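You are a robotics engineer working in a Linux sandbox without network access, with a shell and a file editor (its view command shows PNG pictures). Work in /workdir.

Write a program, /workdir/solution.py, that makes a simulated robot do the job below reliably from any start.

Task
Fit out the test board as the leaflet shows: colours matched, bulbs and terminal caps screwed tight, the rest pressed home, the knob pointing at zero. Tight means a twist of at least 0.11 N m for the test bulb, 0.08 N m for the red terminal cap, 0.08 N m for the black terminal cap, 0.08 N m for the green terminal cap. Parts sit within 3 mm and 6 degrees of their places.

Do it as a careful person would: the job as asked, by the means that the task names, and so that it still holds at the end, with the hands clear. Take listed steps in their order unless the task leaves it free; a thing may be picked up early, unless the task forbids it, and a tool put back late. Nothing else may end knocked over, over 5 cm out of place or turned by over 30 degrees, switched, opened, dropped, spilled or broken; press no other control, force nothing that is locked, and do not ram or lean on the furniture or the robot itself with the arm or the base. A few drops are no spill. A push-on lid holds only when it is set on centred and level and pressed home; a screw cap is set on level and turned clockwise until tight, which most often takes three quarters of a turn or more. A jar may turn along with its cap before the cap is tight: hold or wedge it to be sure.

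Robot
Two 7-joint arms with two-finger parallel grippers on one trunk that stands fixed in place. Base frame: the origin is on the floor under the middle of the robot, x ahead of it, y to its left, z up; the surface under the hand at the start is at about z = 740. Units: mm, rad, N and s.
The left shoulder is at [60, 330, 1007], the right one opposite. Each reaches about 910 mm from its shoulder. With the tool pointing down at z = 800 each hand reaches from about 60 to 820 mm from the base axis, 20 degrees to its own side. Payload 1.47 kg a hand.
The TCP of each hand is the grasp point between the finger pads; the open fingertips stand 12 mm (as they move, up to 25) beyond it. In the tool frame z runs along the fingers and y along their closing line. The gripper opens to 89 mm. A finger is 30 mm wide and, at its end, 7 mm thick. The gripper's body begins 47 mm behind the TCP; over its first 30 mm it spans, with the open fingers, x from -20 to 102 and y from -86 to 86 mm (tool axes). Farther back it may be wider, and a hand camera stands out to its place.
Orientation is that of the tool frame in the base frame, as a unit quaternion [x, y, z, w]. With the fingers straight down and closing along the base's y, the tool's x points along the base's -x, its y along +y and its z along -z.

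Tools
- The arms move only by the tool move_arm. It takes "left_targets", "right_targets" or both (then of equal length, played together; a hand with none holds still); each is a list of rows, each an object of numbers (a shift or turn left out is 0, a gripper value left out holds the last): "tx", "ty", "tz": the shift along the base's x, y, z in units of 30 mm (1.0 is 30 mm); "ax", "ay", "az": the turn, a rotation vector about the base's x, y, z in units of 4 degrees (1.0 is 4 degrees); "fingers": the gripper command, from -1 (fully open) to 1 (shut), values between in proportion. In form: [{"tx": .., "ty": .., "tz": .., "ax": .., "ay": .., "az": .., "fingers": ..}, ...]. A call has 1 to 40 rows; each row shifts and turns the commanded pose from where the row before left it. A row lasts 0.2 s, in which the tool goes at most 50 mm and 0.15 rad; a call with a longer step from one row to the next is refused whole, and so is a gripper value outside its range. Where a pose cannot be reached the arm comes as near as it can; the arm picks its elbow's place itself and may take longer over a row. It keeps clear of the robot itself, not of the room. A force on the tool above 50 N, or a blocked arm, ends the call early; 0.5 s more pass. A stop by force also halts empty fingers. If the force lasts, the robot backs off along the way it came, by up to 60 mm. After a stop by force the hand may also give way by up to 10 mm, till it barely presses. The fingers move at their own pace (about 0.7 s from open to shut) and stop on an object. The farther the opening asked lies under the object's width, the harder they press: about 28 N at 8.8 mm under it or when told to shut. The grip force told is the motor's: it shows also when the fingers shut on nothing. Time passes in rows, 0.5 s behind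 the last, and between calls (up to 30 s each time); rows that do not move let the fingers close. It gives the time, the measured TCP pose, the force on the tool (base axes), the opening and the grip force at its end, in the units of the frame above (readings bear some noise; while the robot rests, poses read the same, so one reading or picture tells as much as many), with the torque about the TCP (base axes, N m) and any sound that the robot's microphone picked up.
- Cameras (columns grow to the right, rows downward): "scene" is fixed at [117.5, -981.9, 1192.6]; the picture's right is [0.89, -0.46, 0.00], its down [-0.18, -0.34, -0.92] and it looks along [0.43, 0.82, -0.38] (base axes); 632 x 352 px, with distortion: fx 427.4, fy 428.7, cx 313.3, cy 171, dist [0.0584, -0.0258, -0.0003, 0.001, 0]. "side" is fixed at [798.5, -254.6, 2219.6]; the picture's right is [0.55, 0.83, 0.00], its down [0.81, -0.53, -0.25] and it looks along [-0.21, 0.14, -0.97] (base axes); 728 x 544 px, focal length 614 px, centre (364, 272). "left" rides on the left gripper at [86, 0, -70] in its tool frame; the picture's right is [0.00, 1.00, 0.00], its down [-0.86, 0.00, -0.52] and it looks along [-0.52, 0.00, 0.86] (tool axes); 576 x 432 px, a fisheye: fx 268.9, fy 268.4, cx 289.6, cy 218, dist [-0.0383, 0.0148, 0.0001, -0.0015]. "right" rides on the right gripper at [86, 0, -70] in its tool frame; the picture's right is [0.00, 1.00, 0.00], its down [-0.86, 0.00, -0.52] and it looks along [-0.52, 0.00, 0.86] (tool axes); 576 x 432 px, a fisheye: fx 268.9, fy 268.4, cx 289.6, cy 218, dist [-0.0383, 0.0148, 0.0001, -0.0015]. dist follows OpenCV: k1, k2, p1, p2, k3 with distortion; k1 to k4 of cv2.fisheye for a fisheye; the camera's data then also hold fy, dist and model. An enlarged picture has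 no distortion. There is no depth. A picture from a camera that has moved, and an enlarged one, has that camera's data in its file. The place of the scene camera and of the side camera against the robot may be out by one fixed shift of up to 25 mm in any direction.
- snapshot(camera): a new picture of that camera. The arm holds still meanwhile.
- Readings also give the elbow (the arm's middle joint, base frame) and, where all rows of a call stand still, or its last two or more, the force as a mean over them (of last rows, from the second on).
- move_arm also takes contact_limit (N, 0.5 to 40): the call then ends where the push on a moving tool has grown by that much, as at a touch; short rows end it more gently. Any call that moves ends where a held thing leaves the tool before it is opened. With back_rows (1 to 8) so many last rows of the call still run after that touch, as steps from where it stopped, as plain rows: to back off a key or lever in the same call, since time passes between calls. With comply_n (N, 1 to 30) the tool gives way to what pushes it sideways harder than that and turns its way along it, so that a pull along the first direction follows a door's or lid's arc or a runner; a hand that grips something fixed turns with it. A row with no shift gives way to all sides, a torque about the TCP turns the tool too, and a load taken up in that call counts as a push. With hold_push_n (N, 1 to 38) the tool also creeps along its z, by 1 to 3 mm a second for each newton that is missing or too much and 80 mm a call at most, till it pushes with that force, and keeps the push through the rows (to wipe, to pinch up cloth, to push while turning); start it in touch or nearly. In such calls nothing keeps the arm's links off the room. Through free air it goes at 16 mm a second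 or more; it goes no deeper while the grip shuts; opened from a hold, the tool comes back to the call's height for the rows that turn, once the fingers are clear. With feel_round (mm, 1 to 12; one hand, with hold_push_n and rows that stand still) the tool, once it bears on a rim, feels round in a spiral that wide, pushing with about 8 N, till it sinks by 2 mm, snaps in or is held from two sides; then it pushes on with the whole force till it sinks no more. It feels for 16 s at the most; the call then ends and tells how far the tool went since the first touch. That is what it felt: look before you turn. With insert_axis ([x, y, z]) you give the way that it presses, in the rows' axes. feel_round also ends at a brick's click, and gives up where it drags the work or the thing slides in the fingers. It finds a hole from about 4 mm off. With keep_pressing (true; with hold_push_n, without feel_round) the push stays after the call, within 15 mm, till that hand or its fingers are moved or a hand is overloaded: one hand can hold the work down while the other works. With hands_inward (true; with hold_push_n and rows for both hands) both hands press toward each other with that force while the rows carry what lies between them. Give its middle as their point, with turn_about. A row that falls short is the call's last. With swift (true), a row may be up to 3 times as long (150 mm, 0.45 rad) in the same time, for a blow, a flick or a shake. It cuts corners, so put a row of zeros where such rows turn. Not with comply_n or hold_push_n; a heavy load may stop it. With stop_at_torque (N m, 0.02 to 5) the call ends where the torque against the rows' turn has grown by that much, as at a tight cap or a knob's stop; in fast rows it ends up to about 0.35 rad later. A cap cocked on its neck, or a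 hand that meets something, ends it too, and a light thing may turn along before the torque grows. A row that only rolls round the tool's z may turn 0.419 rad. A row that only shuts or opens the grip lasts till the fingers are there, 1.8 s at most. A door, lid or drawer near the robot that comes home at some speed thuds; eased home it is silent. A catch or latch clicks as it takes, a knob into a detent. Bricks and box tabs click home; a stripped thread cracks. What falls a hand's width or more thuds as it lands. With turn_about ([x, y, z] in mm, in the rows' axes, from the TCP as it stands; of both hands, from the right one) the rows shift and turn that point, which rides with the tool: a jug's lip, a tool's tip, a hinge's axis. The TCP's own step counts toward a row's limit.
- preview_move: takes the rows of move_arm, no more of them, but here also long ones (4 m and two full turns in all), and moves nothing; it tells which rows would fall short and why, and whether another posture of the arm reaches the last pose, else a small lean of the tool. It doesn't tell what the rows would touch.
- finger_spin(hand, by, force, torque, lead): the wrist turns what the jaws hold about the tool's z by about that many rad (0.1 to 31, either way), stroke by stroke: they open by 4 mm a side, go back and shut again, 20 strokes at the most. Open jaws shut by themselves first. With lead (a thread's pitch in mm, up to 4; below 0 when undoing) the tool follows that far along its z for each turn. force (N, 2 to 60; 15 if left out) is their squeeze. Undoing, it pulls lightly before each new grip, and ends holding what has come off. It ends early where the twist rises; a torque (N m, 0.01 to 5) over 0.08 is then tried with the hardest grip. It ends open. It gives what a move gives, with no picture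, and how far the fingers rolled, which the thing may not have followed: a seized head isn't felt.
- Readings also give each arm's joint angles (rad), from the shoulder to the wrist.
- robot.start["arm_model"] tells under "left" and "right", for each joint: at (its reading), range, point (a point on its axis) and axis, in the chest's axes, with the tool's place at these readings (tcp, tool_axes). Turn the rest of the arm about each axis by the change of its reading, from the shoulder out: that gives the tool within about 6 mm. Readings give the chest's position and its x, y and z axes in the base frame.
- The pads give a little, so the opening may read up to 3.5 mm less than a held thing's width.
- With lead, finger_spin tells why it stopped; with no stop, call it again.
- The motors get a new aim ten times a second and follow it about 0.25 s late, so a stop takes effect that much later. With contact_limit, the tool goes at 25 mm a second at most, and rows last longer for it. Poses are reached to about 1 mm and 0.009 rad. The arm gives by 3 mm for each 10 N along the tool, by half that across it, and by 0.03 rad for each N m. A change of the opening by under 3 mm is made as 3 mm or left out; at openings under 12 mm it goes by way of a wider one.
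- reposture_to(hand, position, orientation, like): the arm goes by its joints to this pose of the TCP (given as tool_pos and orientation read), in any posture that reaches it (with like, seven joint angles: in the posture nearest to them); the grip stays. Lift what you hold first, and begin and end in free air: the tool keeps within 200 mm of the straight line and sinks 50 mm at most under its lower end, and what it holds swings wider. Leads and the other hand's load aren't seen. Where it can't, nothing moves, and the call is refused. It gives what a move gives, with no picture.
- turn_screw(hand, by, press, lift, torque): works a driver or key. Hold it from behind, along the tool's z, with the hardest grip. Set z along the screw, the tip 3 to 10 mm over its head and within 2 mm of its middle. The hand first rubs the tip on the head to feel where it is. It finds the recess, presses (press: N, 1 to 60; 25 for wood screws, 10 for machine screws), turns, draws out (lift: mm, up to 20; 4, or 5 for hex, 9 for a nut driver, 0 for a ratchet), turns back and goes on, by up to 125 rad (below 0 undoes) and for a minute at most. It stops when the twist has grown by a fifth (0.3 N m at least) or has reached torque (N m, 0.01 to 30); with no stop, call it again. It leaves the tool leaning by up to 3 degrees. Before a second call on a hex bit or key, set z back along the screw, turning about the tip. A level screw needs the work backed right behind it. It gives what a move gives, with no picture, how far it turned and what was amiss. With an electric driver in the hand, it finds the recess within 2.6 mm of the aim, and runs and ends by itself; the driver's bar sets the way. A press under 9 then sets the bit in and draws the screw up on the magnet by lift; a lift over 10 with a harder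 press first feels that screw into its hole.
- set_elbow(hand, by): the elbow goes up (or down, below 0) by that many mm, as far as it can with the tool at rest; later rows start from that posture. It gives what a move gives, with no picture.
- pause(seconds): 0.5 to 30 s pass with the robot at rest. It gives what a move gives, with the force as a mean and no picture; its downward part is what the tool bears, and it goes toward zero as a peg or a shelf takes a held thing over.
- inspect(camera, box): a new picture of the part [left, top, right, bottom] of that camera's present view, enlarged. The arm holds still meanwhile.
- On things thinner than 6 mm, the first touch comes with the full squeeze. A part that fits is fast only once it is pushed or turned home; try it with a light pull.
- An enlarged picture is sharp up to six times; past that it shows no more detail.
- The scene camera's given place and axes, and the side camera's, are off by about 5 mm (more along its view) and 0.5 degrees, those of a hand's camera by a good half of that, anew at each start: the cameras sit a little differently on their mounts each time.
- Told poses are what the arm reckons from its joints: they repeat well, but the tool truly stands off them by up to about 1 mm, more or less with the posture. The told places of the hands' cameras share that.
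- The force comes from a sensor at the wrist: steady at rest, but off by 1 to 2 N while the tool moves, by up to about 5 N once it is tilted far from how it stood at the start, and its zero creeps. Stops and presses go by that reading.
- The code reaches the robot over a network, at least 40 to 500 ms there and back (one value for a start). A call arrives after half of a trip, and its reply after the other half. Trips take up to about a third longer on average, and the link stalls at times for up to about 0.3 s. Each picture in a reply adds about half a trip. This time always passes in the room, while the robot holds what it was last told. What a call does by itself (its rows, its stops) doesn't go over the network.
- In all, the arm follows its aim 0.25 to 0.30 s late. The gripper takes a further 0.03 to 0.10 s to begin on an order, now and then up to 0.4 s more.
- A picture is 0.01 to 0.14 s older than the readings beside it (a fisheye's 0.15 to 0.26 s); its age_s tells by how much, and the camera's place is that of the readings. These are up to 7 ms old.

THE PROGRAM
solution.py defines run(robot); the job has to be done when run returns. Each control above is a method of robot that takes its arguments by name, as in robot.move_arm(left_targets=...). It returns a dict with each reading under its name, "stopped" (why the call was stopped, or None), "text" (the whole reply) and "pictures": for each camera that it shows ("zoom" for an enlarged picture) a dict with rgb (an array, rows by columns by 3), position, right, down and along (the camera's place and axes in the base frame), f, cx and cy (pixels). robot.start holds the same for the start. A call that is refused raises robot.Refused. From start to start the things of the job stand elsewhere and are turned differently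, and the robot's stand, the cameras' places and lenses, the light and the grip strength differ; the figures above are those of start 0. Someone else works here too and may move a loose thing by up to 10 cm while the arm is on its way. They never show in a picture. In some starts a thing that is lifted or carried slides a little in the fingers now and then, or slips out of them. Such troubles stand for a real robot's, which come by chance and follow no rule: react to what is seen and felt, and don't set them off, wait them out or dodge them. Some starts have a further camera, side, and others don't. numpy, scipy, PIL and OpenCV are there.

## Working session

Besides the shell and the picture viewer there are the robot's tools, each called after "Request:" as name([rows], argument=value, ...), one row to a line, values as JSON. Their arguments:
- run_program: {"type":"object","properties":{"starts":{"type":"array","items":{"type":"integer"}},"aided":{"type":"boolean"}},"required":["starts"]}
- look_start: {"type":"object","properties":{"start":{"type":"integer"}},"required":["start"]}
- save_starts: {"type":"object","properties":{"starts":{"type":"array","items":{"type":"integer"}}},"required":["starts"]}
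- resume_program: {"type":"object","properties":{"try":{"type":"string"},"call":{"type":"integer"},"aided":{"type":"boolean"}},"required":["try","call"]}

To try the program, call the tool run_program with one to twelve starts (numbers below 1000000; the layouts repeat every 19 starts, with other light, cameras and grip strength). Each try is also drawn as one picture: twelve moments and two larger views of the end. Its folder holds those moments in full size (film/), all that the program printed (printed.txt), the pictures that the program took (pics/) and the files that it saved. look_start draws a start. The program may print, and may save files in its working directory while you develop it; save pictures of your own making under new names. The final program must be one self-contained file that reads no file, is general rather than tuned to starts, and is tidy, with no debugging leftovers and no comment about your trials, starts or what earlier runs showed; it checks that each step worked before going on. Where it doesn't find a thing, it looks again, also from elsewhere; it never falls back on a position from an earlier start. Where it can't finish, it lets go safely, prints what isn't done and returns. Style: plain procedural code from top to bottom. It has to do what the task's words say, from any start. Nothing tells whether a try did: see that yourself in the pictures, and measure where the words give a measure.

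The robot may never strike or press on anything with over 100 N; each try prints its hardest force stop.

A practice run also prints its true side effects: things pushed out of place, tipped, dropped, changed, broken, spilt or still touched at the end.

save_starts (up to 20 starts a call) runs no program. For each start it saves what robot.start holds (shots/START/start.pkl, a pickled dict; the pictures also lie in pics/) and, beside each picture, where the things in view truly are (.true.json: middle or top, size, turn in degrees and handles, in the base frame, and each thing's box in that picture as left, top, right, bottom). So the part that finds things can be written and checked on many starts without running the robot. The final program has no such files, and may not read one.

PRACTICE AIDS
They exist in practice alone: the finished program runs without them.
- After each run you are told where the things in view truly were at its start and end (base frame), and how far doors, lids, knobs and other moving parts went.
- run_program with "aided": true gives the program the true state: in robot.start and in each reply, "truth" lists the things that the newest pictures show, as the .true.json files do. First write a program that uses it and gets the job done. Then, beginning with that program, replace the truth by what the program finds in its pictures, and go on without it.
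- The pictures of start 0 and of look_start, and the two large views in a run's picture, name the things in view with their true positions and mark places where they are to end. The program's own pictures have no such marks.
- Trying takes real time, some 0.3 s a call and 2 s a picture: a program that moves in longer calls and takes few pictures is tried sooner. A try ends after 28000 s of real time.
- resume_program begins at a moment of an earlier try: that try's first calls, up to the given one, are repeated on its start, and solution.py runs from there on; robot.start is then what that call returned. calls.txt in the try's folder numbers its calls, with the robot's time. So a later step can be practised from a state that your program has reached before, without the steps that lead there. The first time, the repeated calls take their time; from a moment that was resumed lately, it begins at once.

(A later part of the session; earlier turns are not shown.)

```bash
cd /workdir; cat dev/e7.py; cat dev/build.py; cat dev/dbg.py; cat dev/lg.sh
```

```text
def show(tag):
    r = world.readings
    print(tag[:30], r["time"], "L", tool("left")[:3, 3], "F", r["left_ft_force"], "T", r["left_ft_torque"], "w", r["left_width"], "R", tool("right")[:3, 3], "F", r["right_ft_force"], world.sounds)


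def run(robot):
    world.robot, world.readings, world.sounds = robot, robot.start, []
    world.mount = world.mount_error = None
    nudge("right", -18 * Z)
    nudge("left", -5 * Z)
    zoom = lambda: call("inspect", camera="right", box=[115, 230, 215, 330])
    across = tool("left")[:3, 1]
    level = tool("left")[2, 3]
    for k in range(12):
        set_fingers("left", 0)
        steps = [10 * Z] + [way * 18 * across for way in (1, 0, 0, -1, -1, 0, 0, 1) * 4] + [0 * Z] * 3
        s = call("move_arm", left_targets=[dict(zip(("tx", "ty", "tz"), (v / 30).tolist())) for v in steps])["stopped"]
        show("rock %d %s" % (k, s))
        zoom()
        nudge("left", 6 * Z)
        show("   try")
        if s or force_on("left")[2] > -2:
            break
        nudge("left", 0.85 * force_on("left")[2] * Z)
        set_fingers("left", 34)
        withdraw("left", (level - tool("left")[2, 3]) * Z)
    zoom()
import sys,glob,re
final='final' in sys.argv
s=''.join(open(f).read() for f in sorted(glob.glob('/workdir/dev/src/*.py')))
if final: s=''.join(l for l in s.splitlines(True) if '#DBG' not in l)
else:
    for a in sys.argv[1:]: s+='\n\n'+open(a).read()
    s+=open('/workdir/dev/dbg.py').read()
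open('/workdir/solution.py','w').write(s)
compile(s,'solution.py','exec'); print(len(s.splitlines()),'lines')


import pickle, traceback, time, os
np.set_printoptions(precision=2, suppress=True, linewidth=200)
DBG = SimpleNamespace(file=None, views=[], calls=0, events=[])


def log(*words):
    if DBG.file is None:
        DBG.file = open("log.txt" if os.path.basename(os.getcwd()) != "workdir" else "/tmp/log.txt", "w", buffering=1)
    t = getattr(world, "readings", {}).get("time", 0)
    print(f"[{DBG.calls} {t:.0f}]", *[f"{w:.2f}" if isinstance(w, float) else w for w in words], file=DBG.file)


def record(name, arguments, reply):
    DBG.calls += 1
    extra = " | ".join(l for l in reply["text"].split("\n") if not l.startswith(("left_", "right_", "chest", "time", "left joints", "right joints", "stops so far")))
    if name != "inspect" and (extra.strip() or name not in ("move_arm", "reposture_to") or len(arguments) > 1 and name == "move_arm"):
        hand = arguments.get("hand") or ("left" if "left_targets" in arguments else "right")
        log("   >", name, hand, {k: v for k, v in arguments.items() if "targets" not in k and k not in ("hand", "like", "position", "orientation", "insert_axis")}, tool(hand)[:3, 3], "F", reply.get(hand + "_ft_force"),
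            "w", opening(hand), extra.replace("; the commanded pose now lies on the row's line, as far along as the tool got", "")[:260])


def record_view(view):
    view.call = DBG.calls
    view.number = len(DBG.views)
    DBG.views.append(SimpleNamespace(**{k: v for k, v in vars(view).items() if k != "rgb"}))


def event(name, **data):
    with open("events.pkl" if os.path.basename(os.getcwd()) != "workdir" else "/tmp/events.pkl", "ab") as f:
        pickle.dump(dict(name=name, call=DBG.calls, **data), f)


job = run


def run(robot):
    try:
        job(robot)
    except Exception:
        log(traceback.format_exc())
        print(traceback.format_exc()[-600:])
    pickle.dump(dict(views=DBG.views, mount=world.mount, mount_error=world.mount_error), open("views.pkl", "wb"))
    print("cpu", round(time.process_time()))
#!/bin/bash
grep -vE "swing|maybe|leaning|found|stock|true_up" $1/log.txt | sed -e 's/stopped in row [0-9]* ([a-z]* hand): //; s/the force on the tool changed by as much as was asked/TOUCH/; s/; the commanded pose is now the measured one//; s/it sank and bears again, or is held from two sides/SANK/; s/the [a-z]* tool went since the first touch/went/; s/> move_arm//; s/.contact_limit.: /cl/; s/.hold_push_n.: /push/; s/.feel_round.: /feel/; s/stops so far: [0-9]*, the hardest at [0-9]* N//; s/  */ /g' | cut -c1-200
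```

```bash
cd /workdir; cat dev/src/a_base.py dev/src/b_shapes.py
```

```text
"""Fits out the test board: fuses, bulbs, capacitors, links, knob, lenses, terminal caps.

The hand cameras survey the table and are trued up on the holes of the board. A part that stands
upright is taken from above. A part that lies is picked up by one hand and passed to the other,
which takes it along its axis. What is out of reach for that is first laid down somewhere better.
Lengths are in mm, poses are 4 x 4 matrices in the base frame.
"""
import re
from contextlib import suppress
from functools import lru_cache
from itertools import islice, product
from types import SimpleNamespace

import cv2
import numpy as np
from scipy.optimize import least_squares, linear_sum_assignment
from scipy.spatial import ConvexHull
from scipy.spatial.distance import cdist
from scipy.spatial.transform import Rotation

HANDS = ("left", "right")
OTHER = {"left": "right", "right": "left"}
SIDE = {"left": 1, "right": -1}
X, Y, Z = np.eye(3)
OPEN = 89.0

world = SimpleNamespace()  # the robot, its last readings and all that is known of the table


class Setback(Exception):
    """A step did not work out; its part has to be looked for and tried again."""


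# ---------------------------------------------------------------- poses

def unit(v):
    v = np.asarray(v, float)
    return v / np.maximum(np.linalg.norm(v, axis=-1, keepdims=True), 1e-9)


def heading(degrees):
    return np.array([np.cos(np.radians(degrees)), np.sin(np.radians(degrees)), 0.0])


def pose(rotation=np.eye(3), position=(0, 0, 0)):
    result = np.eye(4)
    result[:3, :3], result[:3, 3] = rotation, position
    return result


def shift(vector):
    return pose(position=vector)


def turn(axis, degrees):
    return pose(Rotation.from_rotvec(np.radians(degrees) * np.asarray(axis, float)).as_matrix())


def frame(x, z, position=(0, 0, 0)):
    """The pose with this z axis whose x axis is nearest to the given one."""
    z = unit(z)
    y = unit(np.cross(z, x))
    return pose(np.column_stack([np.cross(y, z), y, z]), position)


def inverse(a):
    return pose(a[:3, :3].T, -a[:3, :3].T @ a[:3, 3])


def apply(a, points):
    return np.asarray(points, float) @ a[:3, :3].T + a[:3, 3]


def twist(a, b):
    """The rotation vector that turns pose a into pose b."""
    return Rotation.from_matrix(b[:3, :3] @ a[:3, :3].T).as_rotvec()


def apart(a, b):
    """Distance in mm and angle in degrees between two poses."""
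    return np.linalg.norm(a[:3, 3] - b[:3, 3]), np.degrees(np.linalg.norm(twist(a, b)))


def close(a, b, distance, degrees):
    return bool(np.less(apart(a, b), (distance, degrees)).all())


# ---------------------------------------------------------------- the arms

SHOULDER = {"left": np.array([60.0, 330, 1007]), "right": np.array([60.0, -330, 1007])}
UPPER_ARM = np.array([52.5, 0, 293])
FOREARM = np.array([-77.5, 0, 342.5])
WRIST = np.array([-76.0, 0, 247])
JOINT_RANGE = np.array([[-2.95, 2.95], [-1.92, 1.95], [-2.95, 2.95], [0.2, 2.9],
                        [-2.95, 2.95], [-1.55, 3.0], [-2.95, 2.95]])
FLANGE_TO_TOOL = np.diag([-1.0, -1, 1])


def rotations(axis, angles):
    angles = np.asarray(angles, float)
    result = np.zeros(angles.shape + (3, 3))
    i, j = (axis + 1) % 3, (axis + 2) % 3
    result[..., axis, axis] = 1
    result[..., i, i] = result[..., j, j] = np.cos(angles)
    result[..., j, i], result[..., i, j] = np.sin(angles), -np.sin(angles)
    return result


def elbow_and_wrist(hand, q):
    sign = -SIDE[hand]
    upper = rotations(2, sign * q[..., 0]) @ rotations(1, q[..., 1]) @ rotations(2, sign * q[..., 2])
    elbow = SHOULDER[hand] + upper @ UPPER_ARM
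    return elbow, elbow + upper @ rotations(1, q[..., 3]) @ FOREARM


def tool_at(hand, q):
    links = [rotations(1, angle) if k % 2 else rotations(2, -SIDE[hand] * angle) for k, angle in enumerate(q)]
    link6 = np.linalg.multi_dot(links[:6])
    return pose(link6 @ links[6] @ FLANGE_TO_TOOL, elbow_and_wrist(hand, q)[1] + link6 @ WRIST)


def wrap(angle):
    return (angle + np.pi) % (2 * np.pi) - np.pi


def postures(hand, goal):
    """All joint angles that reach a tool pose, sampled along the last joint."""
    sign = -SIDE[hand]
    q7 = np.arange(-2.8, 2.8, 0.025)
    link6 = goal[:3, :3] @ FLANGE_TO_TOOL @ rotations(2, -sign * q7)
    reach = goal[:3, 3] - link6 @ WRIST - SHOULDER[hand]
    upper, fore = np.linalg.norm(UPPER_ARM), np.linalg.norm(FOREARM)
    cosine = ((reach ** 2).sum(1) - upper ** 2 - fore ** 2) / (2 * upper * fore)
    q4 = np.arccos(np.clip(cosine, -1, 1)) + np.arctan2(*UPPER_ARM[::2]) - np.arctan2(*FOREARM[::2])
    in4 = rotations(1, -q4) @ UPPER_ARM + FOREARM
    in6 = np.einsum("nji,nj->ni", link6, reach)
    sine = -in6[:, 1] / in4[:, 0]
    possible = (np.abs(cosine) < 0.98) & (np.abs(sine) < 1)
    q7, q4, in4, in6, sine, link6 = (a[possible] for a in (q7, q4, in4, in6, sine, link6))
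    found = []
    for q5 in (np.arcsin(sine), wrap(np.pi - np.arcsin(sine))):
        q6 = wrap(np.arctan2(in4[:, 0] * np.cos(q5), in4[:, 2]) - np.arctan2(in6[:, 0], in6[:, 2]))
        link3 = link6 @ rotations(1, -q6) @ rotations(2, -q5) @ rotations(1, -q4)
        for way in (1, -1):
            q1 = np.arctan2(way * link3[:, 1, 2], way * link3[:, 0, 2])
            q2 = way * np.arccos(np.clip(link3[:, 2, 2], -1, 1))
            q3 = np.arctan2(way * link3[:, 2, 1], -way * link3[:, 2, 0])
            found.append(np.column_stack([sign * q1, q2, sign * q3, q4, sign * q5, q6, q7]))
    q = np.vstack(found)
    return q[((q > JOINT_RANGE[:, 0]) & (q < JOINT_RANGE[:, 1])).all(1)]


def strain(q):
    """How awkward a posture is: twisted links, a wound-up or straight wrist, a stretched arm."""
    return (0.6 * q[..., 2] ** 2 + 0.3 * q[..., 4] ** 2 + 4 * np.maximum(np.abs(q[..., 6]) - 2.3, 0) ** 2
            + 3 * np.maximum(0.9 - q[..., 3], 0) ** 2)


def posture(hand, goal, near=None):
    """The easiest joint angles, with the elbow up, that reach a tool pose; None if there are none."""
    if np.linalg.norm(apply(goal, -WRIST[2] * Z) - SHOULDER[hand]) > 725:
        return None
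    q = postures(hand, goal)
    if near is not None:
        q = q[np.abs(q[:, 6] - near[6]) < 1.5]
    if not len(q):
        return None
    cost = strain(q) - elbow_and_wrist(hand, q)[0][:, 2] / 150
    return q[cost.argmin()] if strain(q[cost.argmin()]) < 2.2 else None


# ---------------------------------------------------------------- shapes, made of convex solids

def solid(points, colour=None):
    """The convex hull of the points, with its planes and its edges and the two faces at each."""
    points = np.asarray(points, float)
    hull = ConvexHull(points)
    ends, faces = [], []
    for face, (corners, neighbours) in enumerate(zip(hull.simplices, hull.neighbors)):
        for k, neighbour in enumerate(neighbours):
            normals = hull.equations[[face, neighbour], :3]
            if face < neighbour and normals[0] @ normals[1] < 0.9999:
                ends.append(points[np.delete(corners, k)])
                faces.append(normals)
    return SimpleNamespace(points=points[hull.vertices], planes=np.unique(hull.equations.round(4), axis=0),
                           triangles=points[hull.simplices], ends=np.array(ends), faces=np.array(faces),
                           colour=colour)


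def box(x, y, z):
    return np.array(list(product(x, y, z)), float)


def lathe(profile, y=0.0, sides=24):
    """Points of a round body about an axis along z; the profile lists radius and height."""
    return np.array([r * heading(360 * k / sides) + [0, y, z] for r, z in profile for k in range(sides)])


def surface(solids, spacing):
    """Points all over the solids, about that far apart."""
    points = []
    for a, b, c in np.vstack([s.triangles for s in solids]):
        count = int(max(np.linalg.norm(b - a), np.linalg.norm(c - a), np.linalg.norm(c - b)) / spacing) + 2
        i, j = np.triu_indices(count)
        points.append(a + np.outer(i, b - c) / (count - 1) + np.outer(j, c - a) / (count - 1))
    points = np.vstack(points)
    return points[np.unique((points / spacing).round(), axis=0, return_index=True)[1]]


def tip(width):
    """How far the fingertips stand beyond the TCP at this opening."""
    return np.sqrt(55 ** 2 - (width / 2 - 9) ** 2) - 29.9


@lru_cache(None)
def finger_solids(width):
    inner, end = width / 2, tip(width)
    knuckle, level = 50 + 0.41 * width, -32 - 0.41 * width
    link = [(inner + 2, end - 40), (inner + 18, end - 42), (knuckle, level), (knuckle, level - 18), (15, -70)]
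    finger = [box((-15, 15), (inner, inner + 7.5), (end - 40, end)),
              box((-8, 8), (inner + 7, inner + 13), (end - 42, end - 10)),
              np.array([(x, y, z) for x in (-13, 13) for y, z in link])]
    return [solid(points * [1, side, 1]) for points in finger for side in (1, -1)]


PALM = [solid(np.vstack([box((-21, 30), (-53, 53), (-47, -75)), lathe([(42, -120), (42, -160)], sides=8)])),
        solid(box((-57, -28), (-14, 14), (-78, -122))),
        solid(np.vstack([box((70, 112), (-17, 17), (-64, -100)), box((30, 40), (-17, 17), (-110, -150))]))]

PALM_POINTS = surface(PALM, 8.0)


@lru_cache(None)
def pad_points(width):
    return surface(finger_solids(width)[:4], 2.5)


@lru_cache(None)
def hand_points(width):
    """The hand's surface in the tool frame: dense at the fingers, sparser behind them."""
    return np.vstack([pad_points(width), surface(finger_solids(width)[4:], 6.0), PALM_POINTS])


def edge_samples(solids):
    """Points about a millimetre apart on all edges, with direction, the faces beside them and their solid."""
    rows = []
    for number, body in enumerate(solids):
        for (a, b), faces in zip(body.ends, body.faces):
            length = np.linalg.norm(b - a)
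            count = max(round(length), 1)
            rows += [np.r_[a + (b - a) * (k + 0.5) / count, unit(b - a), faces.ravel(), length / count, number]
                     for k in range(count)]
    rows = np.array(rows)
    return SimpleNamespace(points=rows[:, :3], along=rows[:, 3:6], faces=rows[:, 6:12].reshape(-1, 2, 3),
                           length=rows[:, 12], solid=rows[:, 13].astype(int))


# ---------------------------------------------------------------- the parts and the board
# A part's z runs up its axis from the face that meets its seat; its pins lie along its y.

def make_kind(name, family, solids, shank, hold, rim, waists, rests=(90,)):
    """Heights on the axis: a hand that passes the part on keeps under shank, one that sets it in comes down to
    hold, one that only moves it takes a waist. At rim above its seat it may first meet it.
    The rests are the tilts of its axis at which it can stay on the table."""
    corners = np.vstack([s.points for s in solids])
    low, high = corners.min(0), corners.max(0)
    return SimpleNamespace(name=name, family=family, solids=solids, colour=solids[0].colour, corners=corners,
                           points=surface(solids, 1.8), edges=edge_samples(solids), rests=rests,
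                           shank=shank, hold=hold, rim=rim, waists=waists, round=family not in ("fuse", "link"),
                           small=high[2] < 20, bottom=low[2], top=high[2], middle=(low + high) / 2,
                           radius=np.linalg.norm(corners - (low + high) / 2, axis=1).max())


def pins(radius, length, spacing, colour):
    profile = [(0.45 * radius, -length), (radius, radius - length), (radius, 1)]
    return [solid(lathe(profile, y, 10), colour) for y in (-spacing, spacing)]


def arc(centre, radius, height, first=0, step=14):
    """The profile of a dome about a point on the axis, from that many degrees above its widest part."""
    return [(radius * np.cos(a), centre + height * np.sin(a)) for a in np.radians(np.arange(first, 90.1, step))]


def slab(x, y, z, rounding):
    """A box about the z axis with rounded edges."""
    core = box((rounding - x, x - rounding), (rounding - y, y - rounding), (z[0] + rounding, z[1] - rounding))
    ball = lathe(arc(0, rounding, rounding, -90, 30), sides=12)
    return np.unique((core[:, None] + ball).reshape(-1, 3).round(6), axis=0)


FUSE = make_kind("fuse", "fuse",
                 [solid(slab(12, 27, (0, 9), 1.8), "white"), solid(slab(7, 21, (6, 24), 3), "white")]
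                 + [solid(box((-0.75, 0.75), (y - 4, y + 4), (-12, 1)), "brass") for y in (-15, 15)],
                 shank=9, hold=11, rim=12, waists=[4.5], rests=[108])
BULB = make_kind("bulb", "bulb",
                 [solid(lathe(arc(51.8, 22.7, 22.9, -42) + [(12.5, 28)]), "white"),
                  solid(lathe([(13, 23), (14, 31)]), "white"), solid(lathe([(4, 0), (13, 4.5), (13, 24)]), "metal")],
                 shank=22, hold=44, rim=21, waists=[52, 10], rests=[79])
LINK = make_kind("link", "link", [solid(slab(6, 14.5, (0, 22), 3), "black")] + pins(2, 12, 9.5, "metal"),
                 shank=9, hold=4, rim=12, waists=[11, 6, 16])
CAPACITORS = [make_kind(colour + " capacitor", "capacitor",
                        [solid(lathe([(r - 0.5, 0), (r, 0.8), (r, top - 1.2), (r - 1.2, top)]), colour)]
                        + pins(1.5, 9, 6, "brass"), shank=top - 26, hold=top - 24, rim=9, waists=[top / 2, 9, top - 9])
              for colour, r, top in (("black", 12.5, 46), ("yellow", 13.5, 50), ("blue", 15, 52), ("red", 16, 56))]
KNOB = make_kind("knob", "knob", [solid(lathe([(16, 0), (16, 17.2), (13.8, 18.8)]), "black")],
                 shank=7, hold=4, rim=10.5, waists=[9], rests=[90, 0, 180])
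LENSES = [make_kind(colour + " lens", "lens", [solid(lathe([(8.5, 0)] + arc(11.2, 8.5, 5)), colour)],
                    shank=4, hold=2.5, rim=8.3, waists=[5], rests=[90, 0, 180, 147]) for colour in ("orange", "green")]
CAPS = [make_kind(colour + " terminal cap", "cap", [solid(lathe([(9.4, 0), (9.4, 15.5), (8.6, 18)]), colour)],
                  shank=7, hold=5, rim=11.5, waists=[9], rests=[90, 0, 180]) for colour in ("red", "black", "green")]
KINDS = [FUSE, BULB, *CAPACITORS, LINK, KNOB, *LENSES, *CAPS]

# The board's frame lies in the middle of its face, x away from the robot.
BOARD_HEIGHT = 32.0
COLUMNS = (148, 92, 36, -20)
LINK_HOLES = {"OUT": -77.5, "IN": -58.5}

# The leaflet's steps in their order: the kind of part and its pose on the board.
STEPS = ([(FUSE, shift([72, y, 18]) @ turn(Z, 90)) for y in (-90, -145)]
         + [(BULB, shift([74, y, 6.5])) for y in (140, 60)]
         + [(kind, shift([6, y, 14.1])) for kind, y in zip(CAPACITORS, COLUMNS)]
         + [(LINK, shift([LINK_HOLES[way], y, 16.4]) @ turn(Z, 90)) for way, y in zip(("OUT", "IN", "IN", "OUT"), COLUMNS)]
         + [(KNOB, shift([-8, -94, 4.5]))]
         + [(kind, shift([x, -156, 3])) for kind, x in zip(LENSES, (12, -26))]
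         + [(kind, shift([-74, y, 10])) for kind, y in zip(CAPS, (-72, -116, -160))])

HOLES = np.array([(x, y, 16.45) for x in (-49, -68, -87) for y in COLUMNS]
                 + [(6, y + side, 14.15) for side in (-6, 6) for y in COLUMNS])

# The board and what stands on it, each body with its colour.
BOARD_BODIES = ([("cream", box((-114, 114), (-184, 184), (-BOARD_HEIGHT, 0)))]
                + [(colour, box((50, 98), (-44, 4), (0, 12))) for colour in ("black", "white")]
                + [("white", box((-11, 11), (183 * side, 207 * side), (-BOARD_HEIGHT, -26))) for side in (-1, 1)]
                + [("white", box((-96, -40), (y - 9, y + 9), (0, 16))) for y in COLUMNS]
                + [("white", box((42, 102), (y - 15, y + 15), (0, 18))) for y in (-90, -145)]
                + [(colour, lathe([(radius, 0), (radius, height)], y) + x * X) for colour, x, y, radius, height in
                   [("black", 6, y, 17, 14) for y in COLUMNS]
                   + [(colour, 74, y, r, 27.5) for y in (140, 60) for colour, r in (("white", 22), ("orange", 15))]
                   + [("white", -8, -94, 4, 15), ("white", 12, -156, 6, 11.5), ("white", -26, -156, 6, 11.5)]
                   + [(kind.colour, *seat[:2, 3], *size) for kind, seat in STEPS for size in
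                      {"capacitor": [(22, 0.1)], "lens": [(13, 0.1)], "cap": [(11, 10), (3, 21.5)]}.get(kind.family, ())]])
```

```bash
cd /workdir; cat dev/src/c_motion.py dev/src/d_views.py
```

```text
# ---------------------------------------------------------------- keeping clear of things

CELL = 2.0
MAP_CORNER = np.array([0.0, -900])
MAP_SHAPE = (620, 900)
ROOMY = 12  # clearance for travelling
ARM_RADIUS = 70


def cells(points):
    index = ((np.asarray(points)[..., :2] - MAP_CORNER) / CELL).round().astype(int)
    return np.clip(index[..., 0], 0, MAP_SHAPE[0] - 1), np.clip(index[..., 1], 0, MAP_SHAPE[1] - 1)


def redraw(without=()):
    """Renews the map of heights from the fixtures and from the parts that are not in a hand."""
    heights = world.fixtures.copy()
    for part in world.parts:
        if part.pose is not None and not any(part is other for other in without):
            points = apply(part.pose, part.kind.points)
            np.maximum.at(heights, cells(points), points[:, 2])
    world.heights = {0: heights}


def heights(margin):
    """The map of heights with every thing grown by a margin; fingers may graze the bare table."""
    if margin not in world.heights:
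        size = 2 * int(margin / CELL) + 1
        kernel = cv2.getStructuringElement(cv2.MORPH_ELLIPSE if margin <= ROOMY else cv2.MORPH_RECT, (size, size))
        grown = cv2.dilate(world.heights[0], kernel)
        world.heights[margin] = grown + margin * ((grown > world.table + 0.5) | (margin >= ROOMY))
    return world.heights[margin]


def free(points, margin):
    return (points[:, 2] > heights(margin)[cells(points)]).all()


def outline(hand, width=None):
    """Points of a hand and of what it holds, in the tool frame."""
    points = hand_points(round(max(opening(hand), 0) if width is None else width))
    part = world.held[hand]
    return points if part is None else np.vstack([points, apply(part.grip[hand], part.kind.points[::4])])


def arm_points(hand, place, q):
    """Points along the middle of an arm, from its foot to its flange."""
    joints = [SHOULDER[hand] - 260 * Z, SHOULDER[hand], *elbow_and_wrist(hand, q), apply(place, -190 * Z)]
    return np.vstack([np.linspace(a, b, 6) for a, b in zip(joints, joints[1:])])


def fits(hand, place, q, points, margin):
    """Whether hand and arm keep off the table's things and off the arm's own foot."""
    arm, hand_in_base = arm_points(hand, place, q), apply(place, points)
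    return (free(hand_in_base, margin) and free(arm[12:], ARM_RADIUS)
            and cdist(hand_in_base[::12], arm[:12]).min() > ARM_RADIUS + 25)


def gap_between_arms(first, second):
    """Each of the two is given as the points of its hand and the points along its arm."""
    return min(cdist(first[0], second[0]).min(), cdist(first[0], second[1]).min() - ARM_RADIUS,
               cdist(first[1], second[0]).min() - ARM_RADIUS, cdist(first[1], second[1]).min() - 2 * ARM_RADIUS)


def limb(hand, place, q, points):
    return apply(place, points[::12]), arm_points(hand, place, q)


# ---------------------------------------------------------------- moving

def call(name, **arguments):
    try:
        reply = getattr(world.robot, name)(**arguments)
    except world.robot.Refused as refusal:
        log("refused", name, refusal)  #DBG
        raise Setback(f"{name} was refused: {refusal}") from None
    if "left_tool_pos" in reply:
        world.readings = reply
    for line in re.findall(r"heard:(.*)", reply["text"]):
        world.sounds += re.findall(r"[a-z]+", line)
    record(name, arguments, reply)  #DBG
    return reply


def tool(hand):
    return pose(Rotation.from_quat(world.readings[hand + "_orientation"]).as_matrix(),
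                world.readings[hand + "_tool_pos"])


def joints(hand):
    return np.array(world.readings[hand + "_joint angles"])


def opening(hand):
    return world.readings[hand + "_width"]


def finger_command(width):
    return float(np.clip(1 - 2 * width / OPEN, -1, 1))


def set_fingers(hand, width):
    call("move_arm", **{hand + "_targets": [{"fingers": finger_command(width)}]})
    return opening(hand)


def between(start, goal, step):
    """Poses on the straight way to a goal, no more than a step or a row's turn apart."""
    distance, angle = apart(start, goal)
    swing = twist(start, goal)
    return [pose(Rotation.from_rotvec(t * swing).as_matrix() @ start[:3, :3], (1 - t) * start[:3, 3] + t * goal[:3, 3])
            for t in np.linspace(0, 1, int(max(distance / step, angle / 7)) + 2)[1:]]


def follow(hand, way, **options):
    """Moves through the poses and lets the arm settle. Returns why it was stopped, or None."""
    rows = [dict(zip(("tx", "ty", "tz", "ax", "ay", "az"),
                     np.r_[(b[:3, 3] - a[:3, 3]) / 30, np.degrees(twist(a, b)) / 4].tolist()))
            for a, b in zip([tool(hand)] + way, way)] + [{}, {}]
    for first in range(0, len(rows), 40):
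        stopped = call("move_arm", **{hand + "_targets": rows[first:first + 40]}, **options)["stopped"]
        if stopped:
            return stopped
    return None


def straight(hand, goal, step=30.0):
    return follow(hand, between(tool(hand), goal, step))


def approach(hand, goal, along, limit=5, slowly=5):
    """Goes to a pose along a direction, the last millimetres slowly, and stops at a touch.

    Returns how far short of the pose it is.
    """
    distance = (goal - tool(hand))[:3, 3] @ along
    lined_up, near = (shift(-back * along) @ goal for back in (max(distance - 15, slowly), slowly))
    way = between(tool(hand), lined_up, 5) + between(lined_up, near, 5) + between(near, goal, 1.3)
    follow(hand, way, contact_limit=limit)
    return (goal - tool(hand))[:3, 3] @ along


def swing(hand, goal, q):
    """Moves by the joints to a pose, in parts if the arm finds no way at once. Returns why it stopped, or None."""
    log("swing", hand, goal[:3, 3], "dq", q - joints(hand))  #DBG
    for parts in (1, 4, 9):
        stops = [(tool_at(hand, stop), stop) for stop in np.linspace(joints(hand), q, parts + 1)[1:-1]]
        with suppress(Setback):
            for place, like in stops + [(goal, q)]:
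                stopped = call("reposture_to", hand=hand, position=place[:3, 3].tolist(), like=like.tolist(),
                               orientation=Rotation.from_matrix(place[:3, :3]).as_quat().tolist())["stopped"]
                if stopped:
                    return stopped
            return None
    return "no way was found"


def passable(hand, way, margin):
    """Whether a hand can pass through these poses and postures while the other holds still.

    With no margin given, only the other arm is in question, as on the way straight up.
    """
    points, other = outline(hand), OTHER[hand]
    still = limb(other, tool(other), joints(other), outline(other))
    least_gap = min(35, gap_between_arms(limb(hand, tool(hand), joints(hand), points), still) - 3)
    return (all(margin is None or fits(hand, place, q, points, margin) for place, q in way)
            and all(gap_between_arms(limb(hand, place, q, points), still) > least_gap for place, q in way))


def can_slide(hand, start, goal, margin):
    """Whether the straight way is clear; start and goal are a pose and its posture each."""
    way = between(start[0], goal[0], 15)
    return passable(hand, list(zip(way, np.linspace(start[1], goal[1], len(way) + 1)[1:])), margin)


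def can_swing(hand, start, goal):
    """Whether the even move of all joints is clear, and keeps so near the line that the arm will take it."""
    count = int((np.abs(goal[1] - start[1]) * [700, 700, 700, 600, 300, 300, 130]).max() / 20) + 3
    way = [(tool_at(hand, q), q) for q in np.linspace(start[1], goal[1], count)]
    track = np.array([place[:3, 3] for place, _ in way])
    return (np.linalg.norm(track - np.linspace(track[0], track[-1], count), axis=1).max() < 160
            and track[:, 2].min() > track[[0, -1], 2].min() - 30 and passable(hand, way, ROOMY))


def raised(hand, stop, level):
    """A pose and its posture lifted to a level, and drawn toward the shoulder if the arm needs that."""
    place, q = stop
    inward = unit((SHOULDER[hand] - place[:3, 3]) * [1, 1, 0])
    for back in (0, 30, 70, 120) if level > place[2, 3] + 5 else ():
        lifted = shift((level - place[2, 3]) * Z + back * inward) @ place
        lifted_q = posture(hand, lifted, q)
        if lifted_q is not None:
            return lifted, lifted_q
    return stop


def detours(hand, start, goal):
    """Yields lists of stops between two others: none, one midway on the line or by the joints, one by the shoulder."""
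    yield []
    q = (start[1] + goal[1]) / 2
    on_line = pose(tool_at(hand, q)[:3, :3], (start[0][:3, 3] + goal[0][:3, 3]) / 2)
    for place, near in ((on_line, q), (beside_shoulder(hand, 35), None), (beside_shoulder(hand, 0), None)):
        if posture(hand, place, near) is not None:
            yield [(place, posture(hand, place, near))]
    yield [(tool_at(hand, q), q)]


def next_leg(hand, goal):
    """The first leg of a clear way to a goal: the pose, and the posture if it is to go by the joints.

    Short ways go straight. Others go up, across by the joints, perhaps by way of a further stop, and down.
    """
    here, ideal = (tool(hand), joints(hand)), posture(hand, tool(hand), joints(hand))
    end = goal, posture(hand, goal, here[1])
    short = (end[1] is not None and apart(here[0], goal)[1] < 30 and np.linalg.norm((goal - here[0])[:2, 3]) < 260
             and can_slide(hand, here, end, ROOMY if np.linalg.norm((goal - here[0])[:2, 3]) > 40 else 2))
    if short and (ideal is None or np.abs(ideal - here[1]).max() < 0.7 or not free(apply(here[0], outline(hand)), 40)):
        return goal, None
    end = goal, posture(hand, goal)
    ways = []
    for rise in (0, 150, 200, 250, 300) if end[1] is not None else ():
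        up, over = (raised(hand, stop, world.table + rise) for stop in (here, end))
        ways += [(number, rise, up, stops + [over]) for number, stops in enumerate(detours(hand, up, over))]
    for _, _, up, stops in sorted(ways, key=lambda way: way[:2]):
        if (all(can_swing(hand, a, b) for a, b in zip([up] + stops, stops))
                and can_slide(hand, stops[-1], end, 2) and can_slide(hand, here, up, None)):
            return stops[0] if up is here else (up[0], None)
    return (goal, None) if short else None


def way_out(hand):
    """A straight leg toward its own side for a hand that is hemmed in, or None."""
    here = tool(hand), joints(hand)
    for aside, rise, back in product((150, 60, 0), (40, 0), (0, 60)):
        goal = shift([-back, SIDE[hand] * aside, rise]) @ here[0]
        q = posture(hand, goal, here[1])
        if aside + rise + back and q is not None and can_slide(hand, here, (goal, q), 2):
            return goal, None
    return None


def clear_leg(hand, goal):
    """The next leg toward a goal. Where there is none, the hands first go back to where they rest."""
    if goal is REST[hand]:
        return next_leg(hand, goal) or way_out(hand)
    leg = next_leg(hand, goal)
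    for idle in (OTHER[hand], hand, OTHER[hand]):
        if leg is None and (idle == hand or world.held[idle] is None) and not resting(idle):
            with suppress(Setback):
                rest(idle)
            leg = next_leg(hand, goal)
    return leg


def travel(hand, goal, width=None):
    """Takes a hand through free air to a goal."""
    if width is not None and abs(opening(hand) - width) > 2:
        set_fingers(hand, width)
    misses = 0
    for _ in range(8):
        leg = clear_leg(hand, goal)
        if leg is None:
            raise Setback("there is no clear way for the " + hand + " hand")
        if straight(hand, leg[0]) if leg[1] is None else swing(hand, *leg):
            raise Setback("the " + hand + " hand was stopped on its way")
        if close(tool(hand), goal, 3, 1.5):
            return
        misses += not close(tool(hand), leg[0], 3, 1.5)
        if misses > 1:
            break
    raise Setback("the " + hand + " hand did not get there")


def beside_shoulder(hand, bearing):
    outward = heading(SIDE[hand] * bearing)
    return frame(outward, -Z, SHOULDER[hand] + 370 * outward)


REST = {hand: beside_shoulder(hand, 35) for hand in HANDS}
RESTING_LIMB = {hand: limb(hand, REST[hand], posture(hand, REST[hand]), hand_points(round(OPEN))) for hand in HANDS}


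def resting(hand):
    return apart(tool(hand), REST[hand])[0] < 20


def rest(hand):
    if not resting(hand):
        travel(hand, REST[hand])


# ---------------------------------------------------------------- pictures

def camera_pose(picture):
    return frame(picture["right"], picture["along"], picture["position"])


def photo(hand, target, radius):
    """An enlarged picture from a hand's camera of what lies within a radius round a point."""
    lens = world.robot.start["pictures"][hand]
    x, y, z = apply(inverse(tool(hand) @ world.mount[hand] @ world.mount_error[hand]), target)
    off_axis = np.arctan2(np.hypot(x, y), z)
    middle = [lens["cx"], lens["cy"]] + lens["f"] * off_axis * (1 + lens["dist"][0] * off_axis ** 2) * unit([x, y])
    half = np.clip(lens["f"] * np.arctan2(radius, np.linalg.norm([x, y, z])), 40, 150)
    middle = np.clip(middle, half, np.array(lens["rgb"].shape[1::-1]) - half)
    picture = call("inspect", camera=hand, box=[int(v) for v in np.r_[middle - half, middle + half]])["pictures"]["zoom"]
    view = SimpleNamespace(hand=hand, rgb=picture["rgb"], f=picture["f"], told=camera_pose(picture),
                           centre=np.array([picture["cx"], picture["cy"]]),
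                           hands={h: (tool(h), max(round(opening(h)), 0)) for h in HANDS})
    record_view(view)  #DBG
    return view


def eye(view):
    return view.told @ world.mount_error[view.hand]


def project(view, points):
    local = apply(inverse(eye(view)), points)
    return view.f * local[..., :2] / np.maximum(local[..., 2:], 1.0) + view.centre


def onto_level(view, pixels, level):
    """Where the rays of pixels meet a level plane."""
    camera, flat = eye(view), (np.asarray(pixels, float) - view.centre) / view.f
    rays = np.concatenate([flat, np.ones(flat.shape[:-1] + (1,))], -1) @ camera[:3, :3].T
    return camera[:3, 3] + rays * (level - camera[2, 3]) / rays[..., 2:]


def viewpoint(hand, target, direction, distance, outward, pitch):
    """The tool pose whose camera looks at a target along a direction, pitched off the tool's z."""
    place = frame(outward, direction) @ turn(Y, pitch)
    return shift(target - distance * unit(direction) - apply(place, world.mount[hand][:3, 3])) @ place


def look(target, radius, distance, direction=-Z, hands=HANDS, yaw=0):
    """Moves a camera to look at a point, as nearly along the direction as it can, and takes a picture."""
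    choices = []
    for hand, tilt, side, spin, pitch in product(hands, (0, 14, 28, 42), range(0, 360, 45), (0, -50, 50), (14, 26, 2)):
        if tilt or not side:
            along = -Z * np.cos(np.radians(tilt)) + heading(side) * np.sin(np.radians(tilt))
            outward = apply(turn(Z, yaw + spin), target - SHOULDER[hand]) * [1, 1, 0]
            cost = (np.degrees(np.arccos(np.clip(along @ unit(direction), -1, 1))) + abs(spin) / 4 + abs(pitch - 14) / 4
                    + np.linalg.norm(target - tool(hand)[:3, 3]) / 100)
            choices.append((cost, hand, along, outward, pitch))
    tried = 0
    for _, hand, along, outward, pitch in sorted(choices, key=lambda choice: choice[0]):
        place = viewpoint(hand, target, along, distance, outward, pitch)
        q = posture(hand, place)
        if q is not None and fits(hand, place, q, outline(hand, OPEN), ROOMY) and tried < 4:
            tried += 1
            with suppress(Setback):
                travel(hand, place, OPEN)
                return photo(hand, target, radius)
            log("look failed", target)  #DBG
    return None


def survey():
    """Pictures of the whole table from above, each place from two sides; each survey from other spots."""
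    views, aside = [], 45 * heading(135 * world.surveys) * bool(world.surveys)
    world.surveys += 1
    for hand in HANDS:
        rest(OTHER[hand])
        for column, y in enumerate((80, 240, 400, 560)):
            for x in (320, 550, 780)[::1 if column % 2 == 0 else -1]:
                views.append(look(aside + [x, SIDE[hand] * y, world.table], 180, 370, hands=[hand]))
    return [view for view in views if view is not None]


def begin(robot):
    """What is known before anything has been looked at: whatever stands far off may be tall."""
    world.robot, world.readings, world.sounds = robot, robot.start, []
    world.steps, world.parts, world.held = list(STEPS), [], dict.fromkeys(HANDS)
    world.to_look_at, world.failed_grasps, world.not_done = [], [], []
    world.surveys, world.survey_due = 0, False
    world.mount = {h: inverse(tool(h)) @ camera_pose(robot.start["pictures"][h]) for h in HANDS}
    world.mount_error = {h: np.eye(4) for h in HANDS}
    world.cast = dict.fromkeys(HANDS, (0.0, 0.0))
    world.table = 740.0
    x = MAP_CORNER[0] + CELL * np.arange(MAP_SHAPE[0])
    profile = np.interp(x, [560, 720, 860, 862], [100, 280, 280, 900])
    world.fixtures = np.tile(world.table + profile[:, None], (1, MAP_SHAPE[1])).astype(np.float32)
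    redraw()
```

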